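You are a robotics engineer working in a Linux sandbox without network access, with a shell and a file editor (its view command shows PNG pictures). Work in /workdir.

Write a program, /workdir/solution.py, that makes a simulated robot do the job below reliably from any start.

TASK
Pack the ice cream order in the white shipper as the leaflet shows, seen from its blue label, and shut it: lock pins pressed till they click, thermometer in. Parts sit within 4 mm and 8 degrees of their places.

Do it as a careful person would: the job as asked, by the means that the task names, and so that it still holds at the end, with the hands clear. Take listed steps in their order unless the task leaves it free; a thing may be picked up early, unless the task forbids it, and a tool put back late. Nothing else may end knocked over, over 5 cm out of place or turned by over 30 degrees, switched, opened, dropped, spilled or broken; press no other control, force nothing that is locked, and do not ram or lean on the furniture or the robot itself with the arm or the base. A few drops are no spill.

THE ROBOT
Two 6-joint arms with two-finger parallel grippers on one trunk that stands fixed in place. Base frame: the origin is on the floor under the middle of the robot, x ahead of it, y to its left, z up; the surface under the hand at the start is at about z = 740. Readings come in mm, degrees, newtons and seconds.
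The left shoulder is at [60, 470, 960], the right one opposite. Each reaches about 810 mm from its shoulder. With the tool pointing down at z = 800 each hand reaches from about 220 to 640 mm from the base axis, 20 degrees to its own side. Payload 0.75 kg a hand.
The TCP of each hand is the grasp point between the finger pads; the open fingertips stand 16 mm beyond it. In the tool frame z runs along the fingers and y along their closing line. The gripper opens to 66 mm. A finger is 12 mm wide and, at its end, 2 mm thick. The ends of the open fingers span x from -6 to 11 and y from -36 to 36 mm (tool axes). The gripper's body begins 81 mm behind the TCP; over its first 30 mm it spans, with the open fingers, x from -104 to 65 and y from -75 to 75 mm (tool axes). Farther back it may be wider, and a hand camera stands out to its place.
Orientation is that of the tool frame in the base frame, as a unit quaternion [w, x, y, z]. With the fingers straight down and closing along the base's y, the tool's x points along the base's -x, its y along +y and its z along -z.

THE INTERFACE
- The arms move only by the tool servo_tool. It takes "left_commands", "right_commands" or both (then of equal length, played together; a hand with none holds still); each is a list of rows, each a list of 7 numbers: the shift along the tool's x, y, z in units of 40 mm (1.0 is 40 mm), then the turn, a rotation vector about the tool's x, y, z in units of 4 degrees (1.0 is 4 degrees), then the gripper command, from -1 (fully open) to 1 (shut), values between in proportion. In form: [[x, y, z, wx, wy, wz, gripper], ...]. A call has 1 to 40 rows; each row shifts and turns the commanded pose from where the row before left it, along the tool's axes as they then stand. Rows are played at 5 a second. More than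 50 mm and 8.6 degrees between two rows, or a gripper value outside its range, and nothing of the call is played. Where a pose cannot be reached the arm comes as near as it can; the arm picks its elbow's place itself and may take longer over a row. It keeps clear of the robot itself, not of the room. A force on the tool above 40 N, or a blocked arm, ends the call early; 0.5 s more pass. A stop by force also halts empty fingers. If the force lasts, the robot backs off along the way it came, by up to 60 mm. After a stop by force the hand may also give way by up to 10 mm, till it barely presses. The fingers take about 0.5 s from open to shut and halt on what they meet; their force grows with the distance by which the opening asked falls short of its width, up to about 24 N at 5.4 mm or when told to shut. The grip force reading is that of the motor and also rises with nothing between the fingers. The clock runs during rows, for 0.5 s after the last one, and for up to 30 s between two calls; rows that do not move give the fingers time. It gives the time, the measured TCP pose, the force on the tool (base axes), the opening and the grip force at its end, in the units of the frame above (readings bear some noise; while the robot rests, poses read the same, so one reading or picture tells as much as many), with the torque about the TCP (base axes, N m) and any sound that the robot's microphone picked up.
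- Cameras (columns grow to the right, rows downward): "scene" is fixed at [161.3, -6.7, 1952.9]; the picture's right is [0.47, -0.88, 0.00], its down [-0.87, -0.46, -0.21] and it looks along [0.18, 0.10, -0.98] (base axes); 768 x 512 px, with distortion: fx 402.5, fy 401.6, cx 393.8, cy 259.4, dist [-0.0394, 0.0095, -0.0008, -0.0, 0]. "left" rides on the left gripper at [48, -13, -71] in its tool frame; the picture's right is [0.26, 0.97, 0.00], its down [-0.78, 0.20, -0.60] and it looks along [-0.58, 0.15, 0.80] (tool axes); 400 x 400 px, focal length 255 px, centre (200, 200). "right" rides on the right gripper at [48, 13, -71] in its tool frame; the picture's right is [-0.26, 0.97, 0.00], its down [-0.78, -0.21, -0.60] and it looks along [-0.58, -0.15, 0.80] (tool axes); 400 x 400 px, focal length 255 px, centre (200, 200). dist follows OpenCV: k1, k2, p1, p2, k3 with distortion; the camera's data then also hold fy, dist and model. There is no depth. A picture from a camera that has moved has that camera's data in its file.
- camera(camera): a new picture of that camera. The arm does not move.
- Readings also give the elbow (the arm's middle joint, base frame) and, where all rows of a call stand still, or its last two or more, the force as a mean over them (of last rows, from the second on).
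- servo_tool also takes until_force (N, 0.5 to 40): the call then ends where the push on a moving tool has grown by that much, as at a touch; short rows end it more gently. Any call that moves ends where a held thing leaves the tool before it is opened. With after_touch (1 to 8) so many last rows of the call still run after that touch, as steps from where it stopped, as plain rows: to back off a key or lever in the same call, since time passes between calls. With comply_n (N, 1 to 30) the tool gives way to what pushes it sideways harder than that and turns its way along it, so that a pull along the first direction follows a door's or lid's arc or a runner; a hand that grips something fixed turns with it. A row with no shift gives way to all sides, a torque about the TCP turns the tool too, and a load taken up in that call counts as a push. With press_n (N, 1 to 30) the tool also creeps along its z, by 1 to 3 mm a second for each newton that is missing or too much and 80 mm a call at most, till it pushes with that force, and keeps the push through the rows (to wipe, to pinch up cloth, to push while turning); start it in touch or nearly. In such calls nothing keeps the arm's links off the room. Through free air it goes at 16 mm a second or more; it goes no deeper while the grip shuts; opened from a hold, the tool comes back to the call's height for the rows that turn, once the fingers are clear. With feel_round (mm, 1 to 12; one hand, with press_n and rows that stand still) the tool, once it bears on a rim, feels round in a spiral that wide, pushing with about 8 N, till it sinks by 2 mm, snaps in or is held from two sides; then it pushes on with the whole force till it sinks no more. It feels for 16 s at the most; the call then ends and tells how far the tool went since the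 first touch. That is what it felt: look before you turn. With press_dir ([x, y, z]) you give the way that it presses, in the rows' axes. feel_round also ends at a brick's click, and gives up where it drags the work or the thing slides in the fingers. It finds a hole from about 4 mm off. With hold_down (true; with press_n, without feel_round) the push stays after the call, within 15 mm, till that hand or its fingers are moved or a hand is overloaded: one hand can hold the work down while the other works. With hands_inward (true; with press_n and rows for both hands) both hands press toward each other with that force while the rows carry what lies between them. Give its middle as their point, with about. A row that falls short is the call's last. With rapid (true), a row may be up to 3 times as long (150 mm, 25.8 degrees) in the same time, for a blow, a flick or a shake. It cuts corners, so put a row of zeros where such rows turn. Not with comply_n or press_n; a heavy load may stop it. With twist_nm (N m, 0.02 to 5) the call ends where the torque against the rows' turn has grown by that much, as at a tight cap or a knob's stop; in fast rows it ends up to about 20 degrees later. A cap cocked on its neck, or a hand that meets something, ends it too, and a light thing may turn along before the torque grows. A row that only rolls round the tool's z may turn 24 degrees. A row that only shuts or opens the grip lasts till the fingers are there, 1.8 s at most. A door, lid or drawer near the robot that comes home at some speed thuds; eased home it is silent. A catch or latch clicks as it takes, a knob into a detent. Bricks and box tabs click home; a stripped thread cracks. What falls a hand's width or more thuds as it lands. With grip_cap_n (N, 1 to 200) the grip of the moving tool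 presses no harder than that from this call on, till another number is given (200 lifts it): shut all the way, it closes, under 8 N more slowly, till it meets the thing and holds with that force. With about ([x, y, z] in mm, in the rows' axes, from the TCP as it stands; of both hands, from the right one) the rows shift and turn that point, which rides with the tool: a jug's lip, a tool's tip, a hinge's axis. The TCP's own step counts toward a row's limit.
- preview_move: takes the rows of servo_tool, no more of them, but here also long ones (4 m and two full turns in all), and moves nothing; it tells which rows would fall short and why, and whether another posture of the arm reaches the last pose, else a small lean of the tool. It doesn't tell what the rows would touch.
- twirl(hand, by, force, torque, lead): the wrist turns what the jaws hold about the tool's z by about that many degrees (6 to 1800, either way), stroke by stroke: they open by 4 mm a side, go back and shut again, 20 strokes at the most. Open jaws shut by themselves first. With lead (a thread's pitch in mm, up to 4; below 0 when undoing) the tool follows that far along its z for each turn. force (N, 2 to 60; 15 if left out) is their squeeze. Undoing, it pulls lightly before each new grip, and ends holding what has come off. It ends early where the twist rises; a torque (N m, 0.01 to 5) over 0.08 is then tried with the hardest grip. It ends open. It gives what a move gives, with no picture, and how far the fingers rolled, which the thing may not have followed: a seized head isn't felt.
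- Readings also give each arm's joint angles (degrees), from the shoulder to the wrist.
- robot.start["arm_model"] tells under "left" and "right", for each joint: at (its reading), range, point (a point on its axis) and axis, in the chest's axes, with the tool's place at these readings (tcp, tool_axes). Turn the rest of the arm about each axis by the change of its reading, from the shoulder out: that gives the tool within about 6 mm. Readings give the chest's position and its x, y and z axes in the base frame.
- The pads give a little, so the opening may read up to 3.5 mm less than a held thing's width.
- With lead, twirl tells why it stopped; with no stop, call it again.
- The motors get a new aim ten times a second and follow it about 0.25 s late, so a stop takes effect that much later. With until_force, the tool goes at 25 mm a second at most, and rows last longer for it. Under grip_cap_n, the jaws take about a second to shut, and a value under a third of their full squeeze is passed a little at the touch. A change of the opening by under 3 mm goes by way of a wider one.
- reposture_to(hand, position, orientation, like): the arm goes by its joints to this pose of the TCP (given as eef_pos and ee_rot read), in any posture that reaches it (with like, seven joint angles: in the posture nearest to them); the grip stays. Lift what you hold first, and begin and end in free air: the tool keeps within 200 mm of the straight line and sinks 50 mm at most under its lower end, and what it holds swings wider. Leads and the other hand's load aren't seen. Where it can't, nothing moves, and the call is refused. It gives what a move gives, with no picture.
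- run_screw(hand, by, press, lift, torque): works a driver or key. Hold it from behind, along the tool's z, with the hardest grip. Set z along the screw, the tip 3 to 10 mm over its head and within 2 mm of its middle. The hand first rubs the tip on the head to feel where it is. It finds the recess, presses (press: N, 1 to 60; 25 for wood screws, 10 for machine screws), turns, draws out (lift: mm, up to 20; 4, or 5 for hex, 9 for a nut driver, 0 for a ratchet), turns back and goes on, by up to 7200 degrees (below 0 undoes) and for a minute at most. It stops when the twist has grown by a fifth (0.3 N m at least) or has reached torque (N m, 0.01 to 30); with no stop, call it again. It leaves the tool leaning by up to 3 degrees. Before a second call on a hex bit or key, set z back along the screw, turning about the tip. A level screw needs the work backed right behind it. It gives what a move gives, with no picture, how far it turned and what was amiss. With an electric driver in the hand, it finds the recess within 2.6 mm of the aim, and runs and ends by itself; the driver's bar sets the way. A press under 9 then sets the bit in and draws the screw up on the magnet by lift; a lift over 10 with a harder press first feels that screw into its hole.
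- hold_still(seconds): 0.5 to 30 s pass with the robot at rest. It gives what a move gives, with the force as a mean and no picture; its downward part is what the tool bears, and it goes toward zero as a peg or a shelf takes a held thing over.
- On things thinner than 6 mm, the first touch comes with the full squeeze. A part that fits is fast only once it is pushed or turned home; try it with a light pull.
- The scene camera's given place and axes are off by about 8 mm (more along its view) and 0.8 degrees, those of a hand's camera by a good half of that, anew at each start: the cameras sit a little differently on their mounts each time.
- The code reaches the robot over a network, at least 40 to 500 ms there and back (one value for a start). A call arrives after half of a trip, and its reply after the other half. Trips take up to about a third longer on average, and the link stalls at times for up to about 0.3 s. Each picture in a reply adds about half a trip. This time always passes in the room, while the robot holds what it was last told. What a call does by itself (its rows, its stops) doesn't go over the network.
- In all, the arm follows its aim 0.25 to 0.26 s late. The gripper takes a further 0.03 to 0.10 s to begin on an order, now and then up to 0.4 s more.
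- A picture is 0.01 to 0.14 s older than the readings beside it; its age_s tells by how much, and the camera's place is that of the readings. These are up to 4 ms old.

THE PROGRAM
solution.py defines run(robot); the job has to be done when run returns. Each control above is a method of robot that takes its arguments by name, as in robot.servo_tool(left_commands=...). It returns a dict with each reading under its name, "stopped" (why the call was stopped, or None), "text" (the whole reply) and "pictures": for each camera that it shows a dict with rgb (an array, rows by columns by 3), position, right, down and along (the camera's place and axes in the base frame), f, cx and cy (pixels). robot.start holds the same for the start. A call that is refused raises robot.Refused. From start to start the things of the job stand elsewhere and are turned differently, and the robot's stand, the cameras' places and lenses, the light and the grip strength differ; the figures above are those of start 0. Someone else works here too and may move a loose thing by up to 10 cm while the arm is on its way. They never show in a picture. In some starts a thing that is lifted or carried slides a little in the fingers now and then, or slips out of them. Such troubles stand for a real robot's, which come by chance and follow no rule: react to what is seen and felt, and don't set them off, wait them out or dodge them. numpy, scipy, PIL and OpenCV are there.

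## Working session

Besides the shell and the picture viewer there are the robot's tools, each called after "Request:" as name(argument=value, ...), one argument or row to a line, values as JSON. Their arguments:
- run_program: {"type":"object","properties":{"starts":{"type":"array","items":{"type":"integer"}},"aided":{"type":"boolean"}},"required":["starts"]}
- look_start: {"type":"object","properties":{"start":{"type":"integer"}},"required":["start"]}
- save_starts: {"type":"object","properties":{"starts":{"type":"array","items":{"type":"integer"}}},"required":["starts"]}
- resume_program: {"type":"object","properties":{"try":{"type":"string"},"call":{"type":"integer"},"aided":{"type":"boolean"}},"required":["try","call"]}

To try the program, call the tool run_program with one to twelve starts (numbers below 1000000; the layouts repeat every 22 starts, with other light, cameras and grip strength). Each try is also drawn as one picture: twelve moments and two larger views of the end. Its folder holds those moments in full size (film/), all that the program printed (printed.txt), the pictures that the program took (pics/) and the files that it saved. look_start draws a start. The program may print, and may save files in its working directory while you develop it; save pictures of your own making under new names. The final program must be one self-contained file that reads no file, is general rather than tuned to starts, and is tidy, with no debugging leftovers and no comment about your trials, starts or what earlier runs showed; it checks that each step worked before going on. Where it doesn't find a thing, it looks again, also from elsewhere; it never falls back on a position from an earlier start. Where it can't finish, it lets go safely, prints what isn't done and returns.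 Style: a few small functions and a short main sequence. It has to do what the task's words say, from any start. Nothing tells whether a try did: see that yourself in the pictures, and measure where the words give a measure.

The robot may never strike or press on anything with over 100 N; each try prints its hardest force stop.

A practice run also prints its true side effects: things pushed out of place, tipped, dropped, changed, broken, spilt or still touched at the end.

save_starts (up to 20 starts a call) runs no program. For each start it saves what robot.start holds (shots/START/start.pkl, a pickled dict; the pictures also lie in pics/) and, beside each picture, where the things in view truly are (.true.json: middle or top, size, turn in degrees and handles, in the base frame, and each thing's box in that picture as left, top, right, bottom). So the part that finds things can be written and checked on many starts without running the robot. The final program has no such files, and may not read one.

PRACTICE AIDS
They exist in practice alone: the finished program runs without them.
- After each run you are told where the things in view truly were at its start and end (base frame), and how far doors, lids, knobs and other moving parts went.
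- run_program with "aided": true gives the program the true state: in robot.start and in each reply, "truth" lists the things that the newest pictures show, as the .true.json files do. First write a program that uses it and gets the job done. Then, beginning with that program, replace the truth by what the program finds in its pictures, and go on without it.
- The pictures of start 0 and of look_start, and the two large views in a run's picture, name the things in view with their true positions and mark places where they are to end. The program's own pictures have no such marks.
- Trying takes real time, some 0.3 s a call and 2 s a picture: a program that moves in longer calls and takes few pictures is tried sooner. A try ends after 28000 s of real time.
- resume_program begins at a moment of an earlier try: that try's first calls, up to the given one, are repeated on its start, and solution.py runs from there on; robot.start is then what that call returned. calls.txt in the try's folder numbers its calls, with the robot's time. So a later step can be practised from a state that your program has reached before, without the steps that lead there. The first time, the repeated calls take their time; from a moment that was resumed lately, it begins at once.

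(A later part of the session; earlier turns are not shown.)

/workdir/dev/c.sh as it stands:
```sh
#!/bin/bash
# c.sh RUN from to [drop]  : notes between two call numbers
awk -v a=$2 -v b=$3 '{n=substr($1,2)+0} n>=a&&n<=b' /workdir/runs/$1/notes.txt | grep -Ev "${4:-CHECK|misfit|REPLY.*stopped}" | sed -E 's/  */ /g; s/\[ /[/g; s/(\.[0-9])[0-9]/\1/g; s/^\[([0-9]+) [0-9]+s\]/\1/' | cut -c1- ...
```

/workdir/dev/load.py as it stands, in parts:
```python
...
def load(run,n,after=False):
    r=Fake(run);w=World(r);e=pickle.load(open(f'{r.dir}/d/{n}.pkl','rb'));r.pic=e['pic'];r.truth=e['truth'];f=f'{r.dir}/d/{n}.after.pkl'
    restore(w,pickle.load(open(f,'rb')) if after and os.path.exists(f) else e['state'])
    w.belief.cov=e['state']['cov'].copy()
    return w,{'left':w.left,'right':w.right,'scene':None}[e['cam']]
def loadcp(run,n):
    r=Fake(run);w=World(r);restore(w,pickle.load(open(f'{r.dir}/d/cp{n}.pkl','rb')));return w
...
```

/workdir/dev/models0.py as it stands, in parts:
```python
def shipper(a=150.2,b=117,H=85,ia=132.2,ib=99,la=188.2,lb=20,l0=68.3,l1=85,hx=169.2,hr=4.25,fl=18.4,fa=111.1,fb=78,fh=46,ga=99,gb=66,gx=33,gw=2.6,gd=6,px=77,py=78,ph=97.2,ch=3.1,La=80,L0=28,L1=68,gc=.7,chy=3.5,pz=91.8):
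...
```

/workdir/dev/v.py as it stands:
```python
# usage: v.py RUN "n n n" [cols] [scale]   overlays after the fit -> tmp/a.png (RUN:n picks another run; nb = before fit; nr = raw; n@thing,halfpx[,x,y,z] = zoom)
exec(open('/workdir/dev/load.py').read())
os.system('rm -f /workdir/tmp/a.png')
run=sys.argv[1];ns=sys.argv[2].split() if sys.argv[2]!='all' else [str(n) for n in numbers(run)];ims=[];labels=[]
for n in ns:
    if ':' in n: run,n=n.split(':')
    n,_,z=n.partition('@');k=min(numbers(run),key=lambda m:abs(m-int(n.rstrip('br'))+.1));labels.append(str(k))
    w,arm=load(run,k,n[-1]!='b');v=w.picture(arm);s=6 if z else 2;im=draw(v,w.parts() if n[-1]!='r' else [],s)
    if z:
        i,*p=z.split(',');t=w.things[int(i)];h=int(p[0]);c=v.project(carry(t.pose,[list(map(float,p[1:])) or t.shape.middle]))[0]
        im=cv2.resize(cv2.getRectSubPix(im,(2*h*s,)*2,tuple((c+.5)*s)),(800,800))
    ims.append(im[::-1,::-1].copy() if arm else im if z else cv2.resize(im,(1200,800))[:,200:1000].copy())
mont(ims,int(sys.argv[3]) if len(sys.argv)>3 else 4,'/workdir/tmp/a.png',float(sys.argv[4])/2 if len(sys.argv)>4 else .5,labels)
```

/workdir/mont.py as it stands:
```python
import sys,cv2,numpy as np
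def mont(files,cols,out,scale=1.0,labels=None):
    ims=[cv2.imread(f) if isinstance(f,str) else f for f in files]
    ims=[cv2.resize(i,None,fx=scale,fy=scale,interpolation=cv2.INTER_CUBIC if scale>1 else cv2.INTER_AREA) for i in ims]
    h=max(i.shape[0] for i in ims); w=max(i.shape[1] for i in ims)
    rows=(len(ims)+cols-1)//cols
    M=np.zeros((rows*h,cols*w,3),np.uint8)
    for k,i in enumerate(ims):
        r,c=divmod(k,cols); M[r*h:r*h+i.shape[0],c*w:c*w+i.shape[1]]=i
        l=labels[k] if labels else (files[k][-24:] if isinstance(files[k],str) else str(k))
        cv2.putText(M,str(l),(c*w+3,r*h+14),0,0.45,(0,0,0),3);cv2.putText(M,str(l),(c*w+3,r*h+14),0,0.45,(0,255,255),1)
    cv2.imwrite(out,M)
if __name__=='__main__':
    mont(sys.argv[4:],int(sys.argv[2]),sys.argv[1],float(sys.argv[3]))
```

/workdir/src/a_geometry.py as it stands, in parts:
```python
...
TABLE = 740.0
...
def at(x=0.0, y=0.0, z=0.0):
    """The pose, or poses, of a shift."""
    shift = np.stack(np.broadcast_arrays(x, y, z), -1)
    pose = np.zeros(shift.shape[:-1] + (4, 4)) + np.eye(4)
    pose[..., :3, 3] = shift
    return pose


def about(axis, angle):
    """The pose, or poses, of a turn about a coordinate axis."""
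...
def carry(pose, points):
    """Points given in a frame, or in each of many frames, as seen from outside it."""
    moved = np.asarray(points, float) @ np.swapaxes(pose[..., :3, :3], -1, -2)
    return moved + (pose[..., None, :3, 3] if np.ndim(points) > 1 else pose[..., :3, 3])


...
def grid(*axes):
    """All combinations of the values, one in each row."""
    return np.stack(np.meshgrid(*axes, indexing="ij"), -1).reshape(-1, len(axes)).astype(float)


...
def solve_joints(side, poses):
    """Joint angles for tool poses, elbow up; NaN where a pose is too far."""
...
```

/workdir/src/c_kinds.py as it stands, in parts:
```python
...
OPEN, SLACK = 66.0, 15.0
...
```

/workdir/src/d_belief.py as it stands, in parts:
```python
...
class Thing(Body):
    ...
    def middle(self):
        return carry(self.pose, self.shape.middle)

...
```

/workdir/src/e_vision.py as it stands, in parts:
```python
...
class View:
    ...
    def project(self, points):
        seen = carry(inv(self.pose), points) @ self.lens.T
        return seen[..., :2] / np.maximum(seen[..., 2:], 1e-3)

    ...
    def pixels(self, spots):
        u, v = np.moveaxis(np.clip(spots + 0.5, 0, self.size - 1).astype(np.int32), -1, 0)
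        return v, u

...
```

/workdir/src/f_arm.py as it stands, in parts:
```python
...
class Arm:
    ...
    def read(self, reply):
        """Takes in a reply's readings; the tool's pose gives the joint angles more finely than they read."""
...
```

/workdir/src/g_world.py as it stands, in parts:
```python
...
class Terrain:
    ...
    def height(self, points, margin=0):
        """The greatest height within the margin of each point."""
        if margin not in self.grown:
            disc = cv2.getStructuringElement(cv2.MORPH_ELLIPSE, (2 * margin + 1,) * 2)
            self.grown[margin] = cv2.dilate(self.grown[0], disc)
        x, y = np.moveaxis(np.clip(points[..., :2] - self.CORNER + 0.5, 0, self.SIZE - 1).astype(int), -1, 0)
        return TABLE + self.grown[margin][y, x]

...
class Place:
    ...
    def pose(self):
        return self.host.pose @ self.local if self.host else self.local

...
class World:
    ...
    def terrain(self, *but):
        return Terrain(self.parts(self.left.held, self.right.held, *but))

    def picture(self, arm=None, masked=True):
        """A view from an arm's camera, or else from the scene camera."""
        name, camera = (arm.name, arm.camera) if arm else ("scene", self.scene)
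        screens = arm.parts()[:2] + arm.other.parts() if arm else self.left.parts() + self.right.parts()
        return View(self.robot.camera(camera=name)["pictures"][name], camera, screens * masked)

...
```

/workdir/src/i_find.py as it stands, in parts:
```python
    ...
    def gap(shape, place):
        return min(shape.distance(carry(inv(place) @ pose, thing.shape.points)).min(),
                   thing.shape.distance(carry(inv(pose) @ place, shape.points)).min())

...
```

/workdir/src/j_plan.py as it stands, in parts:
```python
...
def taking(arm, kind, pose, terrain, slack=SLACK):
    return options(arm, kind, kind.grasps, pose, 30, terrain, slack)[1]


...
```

Request:
run_program(
  starts=[150,151,152,153,161,163,156,157,158],
)

```text
start 150: the program ran to its end; ended at 1927 s after 962 calls; force stops 0; side effects: none; picture: runs/043_start150/film.png
truly, at the start (base frame, mm): insulated shipper middle [607.0, 238.0, 788.0], turned -95.0 degrees; shipper lid middle [540.0, 587.0, 768.0], turned 179.0 degrees; slim ice brick middle [599.0, -40.0, 789.0], turned 0.0 degrees; slim ice brick middle [599.0, -90.0, 789.0], turned 0.0 degrees; slim ice brick middle [599.0, -140.0, 789.0], turned 0.0 degrees; slim ice brick middle [599.0, -190.0, 789.0], turned 0.0 degrees; strawberry ice cream cup middle [391.0, -115.0, 774.0], turned -90.0 degrees; strawberry ice cream cup middle [413.0, -202.0, 774.0], turned -82.0 degrees; chocolate ice cream cup middle [614.0, -302.0, 766.0], turned 161.0 degrees; chocolate ice cream cup middle [469.0, -40.0, 774.0], turned -90.0 degrees; pistachio ice cream cup middle [391.0, -40.0, 774.0], turned -40.0 degrees; pistachio ice cream cup middle [320.0, -240.0, 766.0], turned 13.0 degrees;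 long card divider middle [406.0, 240.0, 768.0], turned -90.0 degrees; short card divider middle [364.0, 318.0, 768.0], turned -90.0 degrees; short card divider middle [364.0, 162.0, 768.0], turned -90.0 degrees; dial thermometer middle [409.0, 372.0, 778.0], turned -90.0 degrees
truly, at the end (base frame, mm): insulated shipper middle [567.0, 277.0, 788.0], turned -84.0 degrees; shipper lid middle [567.0, 277.0, 853.0], turned 96.0 degrees; dial thermometer middle [568.0, 277.0, 865.0], turned -135.0 degrees; lock pin middle [583.0, 109.0, 833.0], turned 47.0 degrees; lock pin middle [550.0, 445.0, 834.0], turned -77.0 degrees; teal t-shirt middle [511.0, -519.0, 784.0], its own corners (two of the hem, then the upper outer ends) [[523.0, -588.0, 741.0], [519.0, -378.0, 749.0], [573.0, -465.0, 741.0], [562.0, -504.0, 741.0]], the middle of its top edge [584.0, -449.0, 741.0], 14% lying open; narrow tray middle [383.0, 220.0, 767.0], turned -90.0 degrees
Mishap: the chocolate cup has moved.
Mishap: the ice brick is not in the hand.
The order is packed and shut.

start 151: the program ran to its end; ended at 934 s after 259 calls; force stops 0; side effects: none; picture: runs/043_start151/film.png
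truly, at the start (base frame, mm): insulated shipper middle [585.0, 208.0, 788.0], turned -92.0 degrees; shipper lid middle [512.0, 571.0, 768.0], turned -179.0 degrees; slim ice brick middle [599.0, -40.0, 789.0], turned 0.0 degrees; slim ice brick middle [599.0, -90.0, 789.0], turned 0.0 degrees; slim ice brick middle [599.0, -140.0, 789.0], turned 0.0 degrees; slim ice brick middle [599.0, -190.0, 789.0], turned 0.0 degrees; strawberry ice cream cup middle [381.0, -133.0, 774.0], turned 42.0 degrees; strawberry ice cream cup middle [469.0, -190.0, 774.0], turned -115.0 degrees; chocolate ice cream cup middle [346.0, -276.0, 766.0], turned 120.0 degrees; chocolate ice cream cup middle [469.0, -40.0, 774.0], turned -90.0 degrees; pistachio ice cream cup middle [391.0, -40.0, 774.0], turned -40.0 degrees; pistachio ice cream cup middle [465.0, -331.0, 766.0], turned 140.0 degrees; long card divider middle [406.0, 240.0, 768.0], turned -90.0 degrees; short card divider middle [364.0, 318.0, 768.0], turned -90.0 degrees; short card divider middle [364.0, 162.0, 768.0], turned -90.0 degrees; dial thermometer middle [327.0, 361.0, 768.0], turned 93.0 degrees
truly, at the end (base frame, mm): insulated shipper middle [585.0, 208.0, 788.0], turned -92.0 degrees; shipper lid middle [512.0, 571.0, 768.0], turned -179.0 degrees; slim ice brick middle [599.0, -40.0, 789.0], turned 0.0 degrees; slim ice brick middle [599.0, -90.0, 789.0], turned 0.0 degrees; slim ice brick middle [599.0, -140.0, 789.0], turned 0.0 degrees; slim ice brick middle [599.0, -190.0, 789.0], turned 0.0 degrees; strawberry ice cream cup middle [381.0, -133.0, 774.0], turned 42.0 degrees; strawberry ice cream cup middle [469.0, -190.0, 774.0], turned -115.0 degrees; chocolate ice cream cup middle [346.0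, -276.0, 766.0], turned 120.0 degrees; chocolate ice cream cup middle [469.0, -40.0, 774.0], turned -90.0 degrees; pistachio ice cream cup middle [391.0, -40.0, 774.0], turned -40.0 degrees; pistachio ice cream cup middle [465.0, -331.0, 766.0], turned 140.0 degrees; long card divider middle [406.0, 240.0, 768.0], turned -90.0 degrees; short card divider middle [364.0, 318.0, 768.0], turned -90.0 degrees; dial thermometer middle [327.0, 361.0, 768.0], turned 93.0 degrees; lock pin middle [321.0, 53.0, 763.0], turned 102.0 degrees
Mishap: the first pictures do not agree.
Mishap: the first pictures do not agree.
Mishap: the first pictures do not agree.
Mishap: the first pictures do not agree.
Mishap: the first pictures do not agree.
Mishap: the first pictures do not agree.
Mishap: the first pictures do not agree.
Mishap: the first pictures do not agree.
Not done: lid, long divider, short divider, short divider, ice brick, ice brick, ice brick, ice brick, strawberry cup, strawberry cup, chocolate cup, chocolate cup, pistachio cup, pistachio cup, lock pin, lock pin, thermometer.

start 152: the program ran to its end; ended at 2099 s after 1079 calls; force stops 0; side effects: none; picture: runs/043_start152/film.png
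truly, at the start (base frame, mm): insulated shipper middle [679.0, 175.0, 788.0], turned -9.0 degrees; shipper lid middle [527.0, 635.0, 768.0], turned 161.0 degrees; slim ice brick middle [599.0, -40.0, 789.0], turned 0.0 degrees; slim ice brick middle [599.0, -90.0, 789.0], turned 0.0 degrees; slim ice brick middle [599.0, -140.0, 789.0], turned 0.0 degrees; slim ice brick middle [599.0, -190.0, 789.0], turned 0.0 degrees; strawberry ice cream cup middle [515.0, -303.0, 766.0], turned 171.0 degrees; strawberry ice cream cup middle [396.0, -337.0, 766.0], turned -97.0 degrees; chocolate ice cream cup middle [317.0, -225.0, 766.0], turned -48.0 degrees; chocolate ice cream cup middle [469.0, -40.0, 774.0], turned -90.0 degrees; pistachio ice cream cup middle [601.0, -317.0, 766.0], turned -111.0 degrees; pistachio ice cream cup middle [389.0, -94.0, 774.0], turned -48.0 degrees; long card divider middle [406.0, 240.0, 768.0], turned -90.0 degrees; short card divider middle [364.0, 318.0, 768.0], turned -90.0 degrees; short card divider middle [364.0, 162.0, 768.0], turned -90.0 degrees; dial thermometer middle [313.0, 299.0, 759.0], turned -170.0 degrees
truly, at the end (base frame, mm): insulated shipper middle [574.0, 304.0, 788.0], turned -82.0 degrees; shipper lid middle [574.0, 304.0, 853.0], turned 98.0 degrees; dial thermometer middle [574.0, 303.0, 865.0], turned -54.0 degrees; lock pin middle [550.0, 472.0, 833.0], turned -107.0 degrees; lock pin middle [598.0, 137.0, 834.0], turned -107.0 degrees; teal t-shirt middle [511.0, -519.0, 784.0], its own corners (two of the hem, then the upper outer ends) [[523.0, -588.0, 741.0], [519.0, -378.0, 749.0], [572.0, -465.0, 741.0], [562.0, -504.0, 741.0]], the middle of its top edge [584.0, -449.0, 741.0], 14% lying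 open; narrow tray middle [384.0, 219.0, 767.0], turned -90.0 degrees
Mishap: the chocolate cup has moved.
The order is packed and shut.

start 153: the program ran to its end; ended at 2071 s after 1019 calls; force stops 0; side effects: none; picture: runs/043_start153/film.png
truly, at the start (base frame, mm): insulated shipper middle [531.0, 170.0, 788.0], turned -90.0 degrees; shipper lid middle [477.0, 580.0, 768.0], turned -144.0 degrees; slim ice brick middle [557.0, -85.0, 789.0], turned -1.0 degrees; slim ice brick middle [556.0, -135.0, 789.0], turned -1.0 degrees; slim ice brick middle [556.0, -185.0, 789.0], turned -1.0 degrees; slim ice brick middle [555.0, -235.0, 789.0], turned -1.0 degrees; strawberry ice cream cup middle [586.0, -332.0, 766.0], turned -8.0 degrees; strawberry ice cream cup middle [326.0, -344.0, 766.0], turned 19.0 degrees; chocolate ice cream cup middle [347.0, -232.0, 774.0], turned -66.0 degrees; chocolate ice cream cup middle [492.0, -368.0, 766.0], turned 7.0 degrees; pistachio ice cream cup middle [349.0, -82.0, 774.0], turned -41.0 degrees; pistachio ice cream cup middle [426.0, -158.0, 774.0], turned -66.0 degrees; long card divider middle [356.0, 190.0, 768.0], turned -90.0 degrees; short card divider middle [314.0, 268.0, 768.0], turned -90.0 degrees; short card divider middle [314.0, 112.0, 768.0], turned -90.0 degrees; dial thermometer middle [359.0, 322.0, 778.0], turned -90.0 degrees
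truly, at the end (base frame, mm): insulated shipper middle [518.0, 244.0, 788.0], turned -86.0 degrees; shipper lid middle [519.0, 244.0, 853.0], turned 94.0 degrees; dial thermometer middle [518.0, 244.0, 865.0], turned -109.0 degrees; lock pin middle [531.0, 75.0, 833.0], turned -168.0 degrees; lock pin middle [505.0, 412.0, 833.0], turned 30.0 degrees; teal t-shirt middle [461.0, -569.0, 784.0], its own corners (two of the hem, then the upper outer ends) [[473.0, -638.0, 741.0], [469.0, -428.0, 749.0], [522.0, -515.0, 741.0], [512.0, -554.0, 741.0]], the middle of its top edge [534.0, -499.0, 741.0], 14% lying open; narrow tray middle [335.0, 171.0, 767.0], turned -90.0 degrees; frozen goods tray middle [473.0, -159.0, 751.0], turned -91.0 degrees
The order is packed and shut.

start 161: the program ran to its end; ended at 1830 s after 816 calls; force stops 0; side effects: none; picture: runs/043_start161/film.png
truly, at the start (base frame, mm): insulated shipper middle [528.0, 278.0, 788.0], turned -93.0 degrees; shipper lid middle [475.0, 618.0, 768.0], turned 1.0 degrees; slim ice brick middle [549.0, 10.0, 789.0], turned 0.0 degrees; slim ice brick middle [549.0, -40.0, 789.0], turned 0.0 degrees; slim ice brick middle [549.0, -90.0, 789.0], turned 0.0 degrees; slim ice brick middle [549.0, -140.0, 789.0], turned 0.0 degrees; strawberry ice cream cup middle [323.0, -249.0, 766.0], turned -180.0 degrees; strawberry ice cream cup middle [340.0, -110.0, 774.0], turned -3.0 degrees; chocolate ice cream cup middle [629.0, -270.0, 766.0], turned -143.0 degrees; chocolate ice cream cup middle [419.0, 10.0, 774.0], turned -90.0 degrees; pistachio ice cream cup middle [341.0, 10.0, 774.0], turned -40.0 degrees; pistachio ice cream cup middle [425.0, -110.0, 774.0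], turned 97.0 degrees; long card divider middle [356.0, 290.0, 768.0], turned -90.0 degrees; short card divider middle [314.0, 368.0, 768.0], turned -90.0 degrees; short card divider middle [314.0, 212.0, 768.0], turned -90.0 degrees; dial thermometer middle [359.0, 422.0, 778.0], turned -90.0 degrees
truly, at the end (base frame, mm): insulated shipper middle [530.0, 273.0, 788.0], turned -92.0 degrees; shipper lid middle [529.0, 274.0, 853.0], turned -92.0 degrees; dial thermometer middle [529.0, 274.0, 865.0], turned -166.0 degrees; lock pin middle [536.0, 442.0, 833.0], turned -89.0 degrees; lock pin middle [524.0, 105.0, 833.0], turned 116.0 degrees; teal t-shirt middle [461.0, -469.0, 784.0], its own corners (two of the hem, then the upper outer ends) [[473.0, -538.0, 741.0], [469.0, -328.0, 749.0], [523.0, -415.0, 741.0], [512.0, -454.0, 741.0]], the middle of its top edge [534.0, -399.0, 741.0], 14% lying open; narrow tray middle [332.0, 270.0, 767.0], turned -90.0 degrees
The order is packed and shut.

start 163: the program ran to its end; ended at 2429 s after 1022 calls; force stops 0; side effects: none; picture: runs/043_start163/film.png
truly, at the start (base frame, mm): insulated shipper middle [570.0, 188.0, 788.0], turned -88.0 degrees; shipper lid middle [477.0, 564.0, 768.0], turned -2.0 degrees; slim ice brick middle [549.0, -90.0, 789.0], turned 0.0 degrees; slim ice brick middle [549.0, -140.0, 789.0], turned 0.0 degrees; slim ice brick middle [549.0, -190.0, 789.0], turned 0.0 degrees; slim ice brick middle [549.0, -240.0, 789.0], turned 0.0 degrees; strawberry ice cream cup middle [341.0, -165.0, 774.0], turned -90.0 degrees; strawberry ice cream cup middle [419.0, -240.0, 774.0], turned -115.0 degrees; chocolate ice cream cup middle [305.0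, -351.0, 766.0], turned 77.0 degrees; chocolate ice cream cup middle [419.0, -90.0, 774.0], turned -90.0 degrees; pistachio ice cream cup middle [341.0, -90.0, 774.0], turned -40.0 degrees; pistachio ice cream cup middle [419.0, -165.0, 774.0], turned -65.0 degrees; long card divider middle [356.0, 190.0, 768.0], turned -90.0 degrees; short card divider middle [314.0, 268.0, 768.0], turned -90.0 degrees; short card divider middle [314.0, 112.0, 768.0], turned -90.0 degrees; dial thermometer middle [359.0, 322.0, 778.0], turned -90.0 degrees
truly, at the end (base frame, mm): insulated shipper middle [518.0, 251.0, 788.0], turned -85.0 degrees; shipper lid middle [519.0, 251.0, 853.0], turned -85.0 degrees; dial thermometer middle [519.0, 250.0, 865.0], turned -118.0 degrees; lock pin middle [534.0, 83.0, 834.0], turned -165.0 degrees; lock pin middle [502.0, 420.0, 834.0], turned 35.0 degrees; teal t-shirt middle [461.0, -569.0, 784.0], its own corners (two of the hem, then the upper outer ends) [[473.0, -638.0, 741.0], [469.0, -428.0, 749.0], [522.0, -515.0, 741.0], [512.0, -554.0, 741.0]], the middle of its top edge [534.0, -499.0, 741.0], 14% lying open; narrow tray middle [334.0, 170.0, 767.0], turned -89.0 degrees; frozen goods tray middle [466.0, -165.0, 751.0], turned -90.0 degrees
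Mishap: the left arm did not get there (stopped in row 10 (left hand): the held thing left the tool; the commanded pose is now the measured one).
Mishap: the right arm did not get there (stopped in row 7 (right hand): the held thing left the tool; the commanded pose is now the measured one).
Mishap: the ice brick is not in the hand.
The order is packed and shut.

start 156: the program ran to its end; ended at 2081 s after 1038 calls; force stops 0; side effects: none; picture: runs/043_start156/film.png
truly, at the start (base frame, mm): insulated shipper middle [559.0, 189.0, 788.0], turned -88.0 degrees; shipper lid middle [479.0, 560.0, 768.0], turned 166.0 degrees; slim ice brick middle [549.0, -90.0, 789.0], turned 0.0 degrees; slim ice brick middle [549.0, -140.0, 789.0], turned 0.0 degrees; slim ice brick middle [549.0, -190.0, 789.0], turned 0.0 degrees; slim ice brick middle [549.0, -240.0, 789.0], turned 0.0 degrees; strawberry ice cream cup middle [341.0, -165.0, 774.0], turned -90.0 degrees; strawberry ice cream cup middle [361.0, -381.0, 766.0], turned 23.0 degrees; chocolate ice cream cup middle [341.0, -240.0, 774.0], turned -65.0 degrees; chocolate ice cream cup middle [419.0, -90.0, 774.0], turned -90.0 degrees; pistachio ice cream cup middle [643.0, -341.0, 766.0], turned -153.0 degrees; pistachio ice cream cup middle [419.0, -165.0, 774.0], turned -65.0 degrees; long card divider middle [356.0, 190.0, 768.0], turned -90.0 degrees; short card divider middle [314.0, 268.0, 768.0], turned -90.0 degrees; short card divider middle [314.0, 112.0, 768.0], turned -90.0 degrees; dial thermometer middle [359.0, 322.0, 778.0], turned -90.0 degrees
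truly, at the end (base frame, mm): insulated shipper middle [520.0, 233.0, 788.0], turned -88.0 degrees; shipper lid middle [520.0, 234.0, 853.0], turned 92.0 degrees; dial thermometer middle [521.0, 234.0, 865.0], turned 159.0 degrees; lock pin middle [513.0, 402.0, 834.0], turned 20.0 degrees; lock pin middle [527.0, 64.0, 834.0], turned -148.0 degrees; teal t-shirt middle [461.0, -569.0, 784.0], its own corners (two of the hem, then the upper outer ends) [[473.0, -638.0, 741.0], [469.0, -428.0, 749.0], [522.0, -515.0, 741.0], [512.0, -554.0, 741.0]], the middle of its top edge [534.0, -499.0, 741.0], 14% lying open; narrow tray middle [334.0, 172.0, 767.0], turned -90.0 degrees; frozen goods tray middle [466.0, -165.0, 751.0], turned -90.0 degrees
Mishap: the right arm did not get there (stopped in row 2 (right hand): the held thing left the tool; the commanded pose is now the measured one).
Mishap: the left arm did not get there (stopped in row 14 (left hand): the held thing left the tool; the commanded pose is now the measured one).
The order is packed and shut.

start 157: the program ran to its end; ended at 2184 s after 960 calls; force stops 0; side effects: none; picture: runs/043_start157/film.png
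truly, at the start (base frame, mm): insulated shipper middle [636.0, 161.0, 788.0], turned -1.0 degrees; shipper lid middle [469.0, 544.0, 768.0], turned 9.0 degrees; slim ice brick middle [549.0, -90.0, 789.0], turned 0.0 degrees; slim ice brick middle [549.0, -140.0, 789.0], turned 0.0 degrees; slim ice brick middle [549.0, -190.0, 789.0], turned 0.0 degrees; slim ice brick middle [549.0, -240.0, 789.0], turned 0.0 degrees; strawberry ice cream cup middle [341.0, -165.0, 774.0], turned -90.0 degrees; strawberry ice cream cup middle [419.0, -240.0, 774.0], turned -115.0 degrees; chocolate ice cream cup middle [501.0, -333.0, 766.0], turned 81.0 degrees; chocolate ice cream cup middle [458.0, -14.0, 766.0], turned -5.0 degrees; pistachio ice cream cup middle [341.0, -90.0, 774.0], turned -40.0 degrees; pistachio ice cream cup middle [419.0, -165.0, 774.0], turned -65.0 degrees; long card divider middle [356.0, 190.0, 768.0], turned -90.0 degrees; short card divider middle [314.0, 268.0, 768.0], turned -90.0 degrees; short card divider middle [314.0, 112.0, 768.0], turned -90.0 degrees; dial thermometer middle [359.0, 322.0, 778.0], turned -90.0 degrees
truly, at the end (base frame, mm): insulated shipper middle [520.0, 239.0, 788.0], turned -83.0 degrees; shipper lid middle [520.0, 239.0, 853.0], turned -83.0 degrees; dial thermometer middle [366.0, 279.0, 761.0], turned -89.0 degrees; lock pin middle [501.0, 407.0, 834.0], turned -3.0 degrees; lock pin middle [539.0, 71.0, 833.0], turned 24.0 degrees; teal t-shirt middle [461.0, -569.0, 784.0], its own corners (two of the hem, then the upper outer ends) [[473.0, -638.0, 741.0], [469.0, -428.0, 749.0], [522.0, -515.0, 741.0], [512.0, -554.0, 741.0]], the middle of its top edge [534.0, -499.0, 741.0], 14% lying open; narrow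 tray middle [331.0, 170.0, 767.0], turned -89.0 degrees; frozen goods tray middle [466.0, -165.0, 751.0], turned -90.0 degrees
Mishap: the strawberry cup has moved.
Mishap: the left arm did not get there (stopped in row 13 (left hand): the held thing left the tool; the commanded pose is now the measured one).
Mishap: the thermometer cannot be grasped as it lies.
Mishap: the thermometer cannot be grasped as it lies.
Mishap: the thermometer cannot be grasped as it lies.
Mishap: the thermometer cannot be grasped as it lies.
Mishap: the thermometer cannot be grasped as it lies.
Mishap: the thermometer cannot be grasped as it lies.
Mishap: the thermometer cannot be grasped as it lies.
Not done: thermometer.

start 158: the program ran to its end; ended at 2035 s after 1033 calls; force stops 0; side effects: none; picture: runs/043_start158/film.png
truly, at the start (base frame, mm): insulated shipper middle [700.0, 170.0, 788.0], turned 172.0 degrees; shipper lid middle [506.0, 587.0, 768.0], turned 0.0 degrees; slim ice brick middle [599.0, -40.0, 789.0], turned 0.0 degrees; slim ice brick middle [599.0, -90.0, 789.0], turned 0.0 degrees; slim ice brick middle [599.0, -140.0, 789.0], turned 0.0 degrees; slim ice brick middle [599.0, -190.0, 789.0], turned 0.0 degrees; strawberry ice cream cup middle [391.0, -115.0, 774.0], turned -90.0 degrees; strawberry ice cream cup middle [625.0, -317.0, 766.0], turned 143.0 degrees; chocolate ice cream cup middle [490.0, -321.0, 766.0], turned -71.0 degrees; chocolate ice cream cup middle [355.0, -295.0, 766.0], turned 24.0 degrees; pistachio ice cream cup middle [391.0, -40.0, 774.0], turned -40.0 degrees; pistachio ice cream cup middle [472.0, -170.0, 774.0], turned -118.0 degrees; long card divider middle [406.0, 240.0, 768.0],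 turned -90.0 degrees; short card divider middle [364.0, 318.0, 768.0], turned -90.0 degrees; short card divider middle [364.0, 162.0, 768.0], turned -90.0 degrees; dial thermometer middle [551.0, 331.0, 769.0], turned -19.0 degrees
truly, at the end (base frame, mm): insulated shipper middle [572.0, 276.0, 788.0], turned 97.0 degrees; shipper lid middle [572.0, 276.0, 853.0], turned -83.0 degrees; dial thermometer middle [571.0, 275.0, 865.0], turned -125.0 degrees; lock pin middle [551.0, 443.0, 834.0], turned 100.0 degrees; lock pin middle [594.0, 108.0, 833.0], turned -39.0 degrees; teal t-shirt middle [511.0, -519.0, 784.0], its own corners (two of the hem, then the upper outer ends) [[523.0, -588.0, 741.0], [519.0, -378.0, 749.0], [573.0, -465.0, 741.0], [562.0, -504.0, 741.0]], the middle of its top edge [584.0, -449.0, 741.0], 14% lying open; narrow tray middle [383.0, 220.0, 767.0], turned -90.0 degrees
Mishap: the thermometer has moved.
Mishap: the left arm did not get there (stopped in row 12 (left hand): the held thing left the tool; the commanded pose is now the measured one).
Mishap: the left arm did not get there (stopped in row 11 (left hand): the held thing left the tool; the commanded pose is now the measured one).
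The order is packed and shut.
```

```bash
cd /workdir && dev/c.sh 043_start151 0 70 "review|misfit|CHECK" 50 | cut -c1-170; grep -E "furniture|fingers|offset" runs/043_start151/notes.txt | sed -E 's/  */ /g' | tail -16 | cut -c1-200
```

```text
5 furniture lid True [501.0 589.4 740. -0. -0. 1.6 ]
5 furniture shipper True [575.8 227.2 740. -0. 0. -91.6]
5 furniture brick tray True [507.8 -94.9 740. 0. -0. 0.6]
5 furniture divider rack True [244.4 -359.6 740. 0. -0. 101.6]
7 fingers True [3.6 -3. 6.6 0. 0.2 -0.0]
8 look L sh0:92 brtr3:87 li1:99 icbr7:80
10 look L li1:98 sh0:96
12 look L sh0:95 brtr3:79 dira2:18! icbr7:96 icbr8:100 shdi6:0! li1:100 icbr9:100
14 look L dira2:28! brtr3:78 lodi4:0! shdi6:0! shdi5:0!
16 look L dira2:18! lodi4:0! shdi6:0! shdi5:0!
18 look L dira2:16! brtr3:100 lodi4:0! shdi6:0! shdi5:28!
18 offset [-1.4 0.3 -0.7 2.8 -1.7 0.2] [0.4 0.1 0.2 0.1 0.1 0.2] [3.8 -2.9 6.6 0.0 0.0 -0.0]
18 rack 0.1 0.0
21 fingers True [-7.0 -0.6 0.6 0.0 -0.2 0.4]
22 look R sh0:90 brtr3:60 icbr8:100 li1:96 icbr7:96
24 look R brtr3:75 sh0:84 icbr9:98 icbr8:99 icbr7:95 li1:99 icbr10:96
26 look R sh0:79 brtr3:92 icbr7:86 icbr8:85 icbr9:90 icbr10:94
28 look R brtr3:69 sh0:87 icbr10:95 icbr7:98 dira2:11! icbr9:96 icbr8:88
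30 look R dira2:10! brtr3:94 lodi4:0! shdi5:1! shdi6:0!
32 look R brtr3:96 icbr10:98 dira2:24!
32 offset [0.2 0.0 -0.0 -1.0 -3.3 1.9] [0.1 0.1 0.2 0.0 0.1 0.2 ] [-7.5 -0.2 0.5 0.2 0.0 0.4]
32 MISHAP the first pictures do not agree
37 furniture lid True [501.7 591.0 740. -0. -0. 1.6 ]
37 furniture shipper True [576.4 229.0 740. -0. 0. -91.6]
37 furniture brick tray True [509.1 -93.4 740. 0. -0. 0.6]
37 furniture divider rack False [250.4 -402.8 740. 0. 0. -82.1]
39 fingers True [3.6 -2.9 6.4 0.0 0.2 -0.0]
40 look L sh0:93 brtr3:84 icbr7:97 icbr8:100 icbr9:94 icbr10:91
42 look L li1:97
44 look L sh0:96 li1:98
46 look L 
48 look L brtr3:63
50 look L brtr3:53!
50 offset [-1.2 0.0 -0.1 2.9 -1.9 0.2] [0.4 0.1 0.2 0.1 0.1 0.2] [3.7 -2.8 6.4 0.0 0.2 0. ]
50 rack 0.0 0.0
53 fingers False [0. 0. 0. 0. 0. 0.]
54 look R sh0:76 brtr3:69 icbr8:98 icbr7:97 icbr9:99 icbr10:94
56 fingers True [-6.6 -1.0 0.8 -0.1 -0.4 0.4]
57 look R sh0:83 brtr3:79 icbr8:99 icbr7:98 icbr9:97 icbr10:83
59 look R sh0:84 brtr3:91 icbr9:98 icbr7:75 icbr8:90 icbr10:98
61 look R brtr3:87 icbr7:95 sh0:65 icbr8:91
63 look R brtr3:28!
65 look R brtr3:59 icbr10:95 icbr9:100
65 offset [0.2 -0.1 0.2 -0.8 -3.4 1.7] [0.1 0.1 0.2 0.1 0.1 0.2] [-7.1 -0.4 0.5 0.2 -0.1 0.4]
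65 MISHAP the first pictures do not agree
70 furniture lid True [501.3 589.7 740. -0. -0. 1.5]
70 furniture shipper True [576.5 226.4 740. 0. 0. 88.3]
70 furniture brick tray True [509.5 -96.5 740. 0. -0. 0.6]
70 furniture divider rack False [247.8 -269.1 740. 0. 0. 91.6]
[196 698s] furniture lid True [501.53 590.59 740. -0. -0. 1.63]
[196 698s] furniture shipper True [576.28 228.58 740. -0. 0. -91.64]
[196 698s] furniture brick tray True [508.69 -94.08 740. 0. -0. 0.61]
[196 698s] furniture divider rack True [ 732.66 -525.37 740. -0. -0. -102.54]
[198 727s] fingers True [ 3.52 -3.07 6.6 -0.05 0.26 -0.11]
[210 761s] offset [-1.17 -0.03 -0.18 2.87 -1.86 0.24] [0.42 0.14 0.22 0.09 0.13 0.2 ] [ 3.76 -3. 6.69 0.04 0.1 -0.12]
[213 774s] fingers True [-6.91 -0.73 0.78 0.03 -0.28 0.46]
[224 802s] offset [ 0.36 0. 0.05 -1.07 -3.37 1.98] [0.08 0.17 0.27 0.08 0.15 0.19] [-7.29 -0.34 0.67 0.24 -0.08 0.46]
[230 820s] furniture lid True [501.78 589.08 740. -0. -0. 1.6 ]
[230 820s] furniture shipper True [576.79 226.5 740. -0. 0. -91.62]
[230 820s] furniture brick tray True [509.46 -96.4 740. 0. -0. 0.67]
[230 820s] furniture divider rack True [ 362.66 -238.8 740. -0. -0. -177.73]
[232 850s] fingers True [ 3.64 -3. 6.6 -0.04 0.22 -0.05]
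[243 882s] offset [-1.32 -0.04 -0.19 2.95 -1.87 0.27] [0.43 0.16 0.23 0.07 0.12 0.2 ] [ 3.75 -2.91 6.64 0.04 0.13 -0.06]
[246 896s] fingers True [-7.08 -0.65 0.63 0.02 -0.24 0.38]
[257 924s] offset [ 0.32 -0.1 0.24 -1.05 -3.42 2.15] [0.09 0.14 0.2 0.07 0.1 0.18] [-7.44 -0.34 0.33 0.14 -0.05 0.39]
```

```bash
cd /workdir && n=$(grep -m1 "held thing left" runs/043_start157/notes.txt | sed -E 's/\[([0-9]+).*/\1/'); dev/c.sh 043_start157 $((n-12)) 960 "review|misfit|CHECK" 36 | cut -c1-170
```

```text
926 look L brtr3:88 li1:100 lopi17:96 sh0:100
926 VERDICT lock pin
927 look S brtr3:74 dira2:79 li1:78 sh0:78 th19:94 lopi18:91
927 plan thermometer left 2.1 start 0.9 1
929 look L th19:95 sh0:95 li1:95 dira2:66 lopi18:75
931 look L th19:98 li1:99 dira2:91 sh0:99 lopi18:69
932 at grasp [0.8 0.6 -0.3 0.0 0.1 -0. ] [37. 11. 133. -34. 32. 93.]
934 gripped 36.1
935 stop seat 0.5 0
936 REPLY servo_tool {'stopped in row 13 (left hand)': 'the held thing left the tool; the commanded pose is now the measured one'}
937 MISHAP the left arm did not get there (stopped in row 13 (left hand): the held thing left the tool; the commanded pose is now the measured one)
942 look S brtr3:77 dira2:72 li1:87 sh0:87 lopi17:82 lopi18:91
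942 STOCK thermometer False 0
944 look L dira2:75 li1:98 sh0:98 th19:51! lopi18:89
946 look L dira2:54! li1:100 sh0:100
948 look L dira2:79 sh0:97 li1:97 lopi18:69
948 candidates thermometer (0.5, array([364., 281., 760.]), 95) (0.3, array([231., 349., 767.]), 176) (0.1, array([236., 339., 765.]), 151) [944, 946, 948]
950 look L dira2:88 li1:95 sh0:95 th19:91
952 look L dira2:93 sh0:23! th19:92 li1:39!
952 plan thermometer left inf start inf 1
952 MISHAP the thermometer cannot be grasped as it lies
953 look S brtr3:77 li1:82 dira2:57 sh0:82 lopi17:64 lopi18:91
953 plan thermometer left inf start inf 1
953 MISHAP the thermometer cannot be grasped as it lies
954 look S brtr3:76 li1:82 dira2:58 sh0:82 lopi17:73 lopi18:91
954 plan thermometer left inf start inf 1
954 MISHAP the thermometer cannot be grasped as it lies
955 look S brtr3:76 li1:82 dira2:58 sh0:82 lopi17:82 lopi18:91
955 plan thermometer left inf start inf 1
955 MISHAP the thermometer cannot be grasped as it lies
956 look S brtr3:77 li1:83 dira2:57 sh0:83 lopi17:82 lopi18:91
956 plan thermometer left inf start inf 1
956 MISHAP the thermometer cannot be grasped as it lies
957 look S brtr3:77 li1:84 dira2:57 sh0:84 lopi17:82 lopi18:91
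957 plan thermometer left inf start inf 1
957 MISHAP the thermometer cannot be grasped as it lies
```

```bash
cd /workdir && python dev/v.py 043_start157 "950@19,110 952@19,110 043_start151:5r" 3 1.3 2>&1 | head -5; cat dev/tfurn.py; sed -n 150,200p src/b_shapes.py; sed -n '/^def hunt/,$p' src/e_vision.py
```

```text
# furniture search on all parked scene pictures; reference = state after the survey
exec(open('/workdir/dev/load.py').read())
import re
def note(*a): pass
runs={}
for d in sorted(glob.glob('/workdir/runs/0[2-9]*')):
    if os.path.exists(d+'/d/5.pkl') and int(os.path.basename(d)[:3])>=25: runs[int(d.split('start')[1])]=os.path.basename(d)
REF={}
for s in range(22):
    T=json.load(open(f'/workdir/shots/{s}/pics/000_scene.true.json'))['things']
    REF[s]=T
def ref(s):
    T=REF[s%22]+sum([json.load(open(f))['things'] for f in glob.glob(f'/workdir/shots/{s%22}/pics/000_[lr]*.true.json')],[]);g=lambda k:[q for q in T if k in q['name']]
    b=np.array(max(g('slim ice'),key=lambda q:q['centre'][1])['centre'][:2])
    return [np.array(g('shipper lid')[0]['centre'][:2]),np.array(g('insulated')[0]['centre'][:2]),b+[-215,260],b+[-85,-75]]
part,parts=map(int,sys.argv[1].split('/'));seeds=int(sys.argv[2]);only=list(map(int,sys.argv[3:]))
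bad=n=0;t0=time.time()
for s,run in list(runs.items())[part::parts]:
    if only and s not in only: continue
    for seed in range(seeds):
        r=Fake(run);w=World(r);e=pickle.load(open(f'{r.dir}/d/5.pkl','rb'))
        if e['cam']!='scene': break
        r.pic=e['pic']
        for a,d in zip(w.arms,e['state']['arms']): a.angles=d['angles']
        find_furniture(w,w.picture());n+=1
        errs=[norm(t.pose[:2,3]-q) for t,q in zip((w.lid,w.shipper,w.rack,w.tray),ref(s))];yaw=to_step(w.rack.pose)[5]
        if max(errs)>35 or abs(yaw+90)>4: bad+=1;print(run,seed,np.round(errs),round(yaw),flush=True)
print('bad',bad,'of',n,'s each',(time.time()-t0)/n)


RACK_SLOTS = [at(-20, 22, 8), at(-98, -20, 8), at(58, -20, 8)]
PIN_SOCKETS = [(105.2, 20.1, 36), (152.3, -21.9, 36)]
DIAL_SOCKET = (-151.8, 25.2, 54)
TRAY_SLOTS = [at(85, y, 8) for y in (75, 25, -25, -75)]


def rack_shape():
    solids, marks = tray_solids(-180, 180, -47.5, 47.5), []
    for slot, half in zip(RACK_SLOTS, (60, 50, 50)):
        x, y = slot[:2, 3]
        solids += [block(x - half, x + half, y + 2.8 * s, y + 6.5 * s, 8, 17.4) for s in BOTH]
    for (x, y, top), radius, bore in zip(PIN_SOCKETS + [DIAL_SOCKET], (9, 9, 8.1), (4.25, 4.25, 3.3)):
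        solids.append(drum(8, top, radius, radius, x=x, y=y))
        marks += hole(x, y, top, bore)
    return Shape(solids, marks)


def tray_shape():
    return Shape(tray_solids(-170, 170, -115, 115) + [
        block(37, 134, slot[Y, 3] + 9.6 * s, slot[Y, 3] + 13.5 * s, 8, 21) for slot in TRAY_SLOTS for s in BOTH])


def divider_shape(half, slots, slotted):
    """A card with slots that run through the given range of heights."""
    cuts = [-half] + [x + 2.6 * s for x in slots for s in (-1, 1)] + [half]
    whole = (20, 40) if slotted[0] == 0 else (0, 20)
    return Shape([block(-half, half, -2, 2, *whole, "card")]
                 + [block(a, b, -2, 2, *slotted, "card") for a, b in zip(cuts[::2], cuts[1::2])])


FINGERTIP = np.array([3.65, 0.0, 15.9])
PADS = at(*FINGERTIP) @ at(z=-4)


def finger_ring(s, back, width):
    """A finger's cross-section, so far back from its tip, in the tool's frame."""
    far, near = -1.31 - 0.359 * back, 8.62 + 0.204 * back
    inner, outer = s * (width / 2 - 0.05 + 0.1 * back), s * (width / 2 + 1.53 + 0.435 * back)
    return [(x, y, FINGERTIP[Z] - back) for x, y in ((far, inner), (near, inner), (near, outer), (far, outer))]


def fingers_shape(width):
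    """Both fingers with the edges that their own camera sees."""
    solids, marks = [], []
    for s in BOTH:
        tip = finger_ring(s, 0, width)
        solids.append(Solid(finger_ring(s, 55, width), tip, "dark"))
        marks += lines(finger_ring(s, 55, width)[0], tip[0], tip[1], facing=(1, 0, 0))
        marks += lines(tip[2], finger_ring(s, 40, width)[2], facing=(1, 0, 0))
def hunt(views, shape, groups, freedom=(1, 1, 0, 0, 0, 1), reach=5):
    """The best few poses, best first, as (rating, pose), refined from groups of similar poses."""
    def best_of(poses, reach):
        ratings = rate_poses(views, shape, poses, reach)
        return ratings.max(), poses[ratings.argmax()]

    def nearby(pose, stride):
        shift, turn = np.split((RANDOM.normal(0, stride, (300, 6)) * freedom).T, 2)
        (roll, pitch, yaw), middle = turn * 50 / shape.radius, at(*carry(pose, shape.middle))
        return at(*shift) @ middle @ about(X, roll) @ about(Y, pitch) @ about(Z, yaw) @ inv(middle) @ pose

    finds = [best_of(poses, reach) for poses in groups if len(poses)]
    for reach, stride, count in ((2, 3 + shape.radius / 25, 40), (2, 3 + shape.radius / 60, 24), (0, 3, 12), (0, 1, 9)):
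        finds.sort(key=lambda find: -find[0])
        finds = [best_of(nearby(pose, stride), reach) for _, pose in finds[:count]]
    return sorted(finds, key=lambda find: -find[0])
```

View /workdir/tmp/a.png

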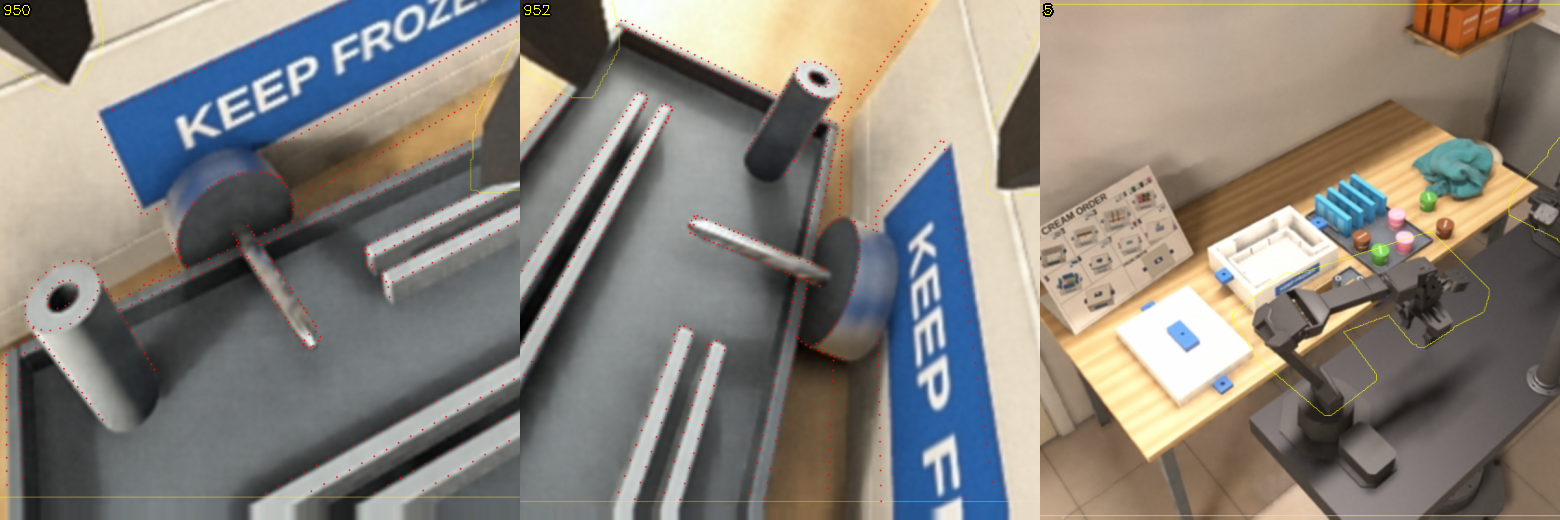

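```bash
cd /workdir && cat > dev/thide.py <<'E'
exec(open('/workdir/dev/load.py').read())
def note(*a): pass
ref=loadcp('043_start157',[int(os.path.basename(f)[2:-4]) for f in sorted(glob.glob('runs/043_start157/d/cp*.pkl'),key=lambda f:int(os.path.basename(f)[2:-4]))][0])
pts=grid(range(285,740,15),range(-350,700,15),[TABLE+10]);rack=(pts[:,0]<430)&(pts[:,1]>-100)&(pts[:,1]<450)
seenS={}
for f in sorted(glob.glob('runs/*/d/start.pkl')): seenS[int(f.split('start')[1].split('/')[0])]=f
for f in glob.glob('shots/*/start.pkl'): seenS[int(f.split('/')[1])]=f
class R:
    def __init__(s,f): s.start=pickle.load(open(f,'rb'))
    def camera(s,camera): return s.start
out=[]
for s,f in seenS.items():
    w=World(R(f));H={}
    def hid():
        v=w.picture();return ~v.clear[v.pixels(v.project(pts))]
    H['start']=hid()
    for name,P in (('park',lambda a:at(20,250*a.side,1020)@about(Z,-100*a.side)@about(Y,180)),('back',lambda a:at(330,450*a.side,980)@about(Y,180))):
        for a in w.arms: a.angles=solve_joints(a.side,P(a))
        H[name]=hid()
    out.append((s,*w.scene.pose[:3,3],*[100*h[m].mean() for h in (H['park'],H['park']&H['start'],H['park']&H['back']) for m in (rack,~rack)]))
out=np.array(out);print(len(out));print(out[np.argsort(-out[:,4]-out[:,5])][:14].round());print(out.min(0).round(),out.max(0).round())
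E
python dev/thide.py 2>&1 | head -30
cat > dev/tlie.py <<'E'
exec(open('/workdir/dev/load.py').read())
def note(*a): pass
rng=np.random.default_rng(1)
for run,n in (('043_start157',952),):
    w=loadcp(run,n);t=w.thermometer
    print('case',[min(taking(a,t.kind,t.pose,w.terrain(t),sl).min() for a in w.arms) for sl in (SLACK,SLACK/2)])
    for t in (w.thermometer,w.pins[0],w.cups[0]):
        T=w.terrain(t,w.thermometer,*([w.lid]+w.pins if t in w.cups else []));bad=[];k=0
        while k<300:
            xy=w.shipper.middle[:2]+rng.uniform([-260,-300],[100,300]);st=t.kind.stances[-2:][int(rng.random()<.25)]
            h=T.height(xy)
            if h>TABLE+20: continue
            p=at(*xy,h)@about(Z,rng.uniform(0,360))@st;g=T.gap(carry(p,t.shape.points),0)
            if g<-6: continue
            p=at(z=-g)@p;k+=1
            if min(taking(a,t.kind,p,T,SLACK/2).min() for a in w.arms)==np.inf: bad.append((*carry(inv(w.shipper.pose)@p,t.shape.bulk)[:2].round(),round(p[2,2]),*xy.round()))
        print(t.name,len(bad),'of',k);print(np.array(bad)[:40].astype(int).tolist())
E
python dev/tlie.py 2>&1 | head -20
```

```text
122
[[ 151. -547. 1036. 2227.  100.   12.   39.    3.   53.    6.]
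 [ 142.  -56. 1303. 1623.    5.    7.    0.    3.    0.    1.]
 [  18.   94. -325. 1807.    0.    0.    0.    0.    0.    0.]
 [  65.   25. 1376. 1622.    0.    0.    0.    0.    0.    0.]
 [ 120.  134. 1038. 1465.    0.    0.    0.    0.    0.    0.]
 [  19.  217. 1076. 1498.    0.    0.    0.    0.    0.    0.]
 [  14.   39.  272. 2331.    0.    0.    0.    0.    0.    0.]
 [   1.  153.  207. 1911.    0.    0.    0.    0.    0.    0.]
 [   4.  242.  343. 1943.    0.    0.    0.    0.    0.    0.]
 [  17.  -51.  456. 2290.    0.    0.    0.    0.    0.    0.]
 [   7.  107. 1013. 1549.    0.    0.    0.    0.    0.    0.]
 [  29.   59.  390. 1914.    0.    0.    0.    0.    0.    0.]
 [   0.  161.   -7. 1953.    0.    0.    0.    0.    0.    0.]
 [   2.  -63.  319. 2262.    0.    0.    0.    0.    0.    0.]]
[   0. -547. -973. 1458.    0.    0.    0.    0.    0.    0.] [ 163.  406. 1376. 2331.  100.   12.   39.    3.   53.    6.]
case [np.float64(inf), np.float64(inf)]
thermometer 21 of 300
[[215, 59, 0, 600, 33], [207, 68, 0, 608, 42], [274, 22, 0, 570, -30], [212, 46, 0, 587, 35], [172, 63, -1, 599, 76], [-80, -173, 0, 336, 300], [-36, -256, 0, 259, 247], [168, 60, 0, 596, 80], [-188, -38, 0, 459, 423], [167, 72, 0, 607, 82], [245, 62, 0, 607, 4], [216, 55, 0, 596, 32], [211, 46, 0, 587, 35], [199, 61, -1, 600, 50], [276, -8, 0, 540, -35], [255, -116, 0, 430, -26], [122, -198, 0, 335, 97], [122, -137, 0, 395, 103], [212, 8, 0, 549, 31], [260, 61, 0, 607, -11], [236, 54, -1, 598, 12]]
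lock pin 37 of 300
[[213, 35, 0, 575, 32], [197, 39, 0, 578, 49], [265, -39, 0, 508, -28], [211, -216, 0, 327, 7], [-91, -134, 0, 374, 316], [218, 76, 0, 617, 32], [58, -133, 0, 392, 168], [166, -144, 0, 393, 59], [271, 16, 0, 564, -27], [239, 70, -1, 613, 10], [216, 36, 0, 577, 30], [129, -175, 0, 358, 93], [190, -48, 0, 491, 46], [177, -75, 0, 463, 56], [165, 50, -1, 586, 82], [277, -1, 0, 547, -35], [166, 78, -1, 613, 84], [276, 11, 0, 559, -32], [282, 60, 0, 608, -33], [275, 64, 0, 611, -26], [-74, -133, 0, 376, 299], [162, -79, 0, 456, 71], [-82, -159, 0, 350, 304], [-190, 34, 0, 530, 433], [-33, -252, 0, 263, 245], [249, -227, 0, 319, -33], [-184, -36, 0, 461, 419], [-184, -100, 0, 397, 412], [-150, -197, 0, 305, 367], [-170, -139, 0, 360, 394], [202, -36, 0, 504, 36], [197, 69, 0, 608, 52], [-161, -122, 0, 378, 387], [-180, 81, 0, 577, 428], [185, 62, -1, 599, 63], [174, 68, 0, 604, 75], [-181, -49, 0, 448, 414]]
strawberry cup 5 of 300
[[208, 42, -1, 582, 38], [202, 65, 0, 607, 45], [188, 68, 0, 607, 58], [194, 61, 0, 599, 58], [185, 64, 0, 598, 62]]
```

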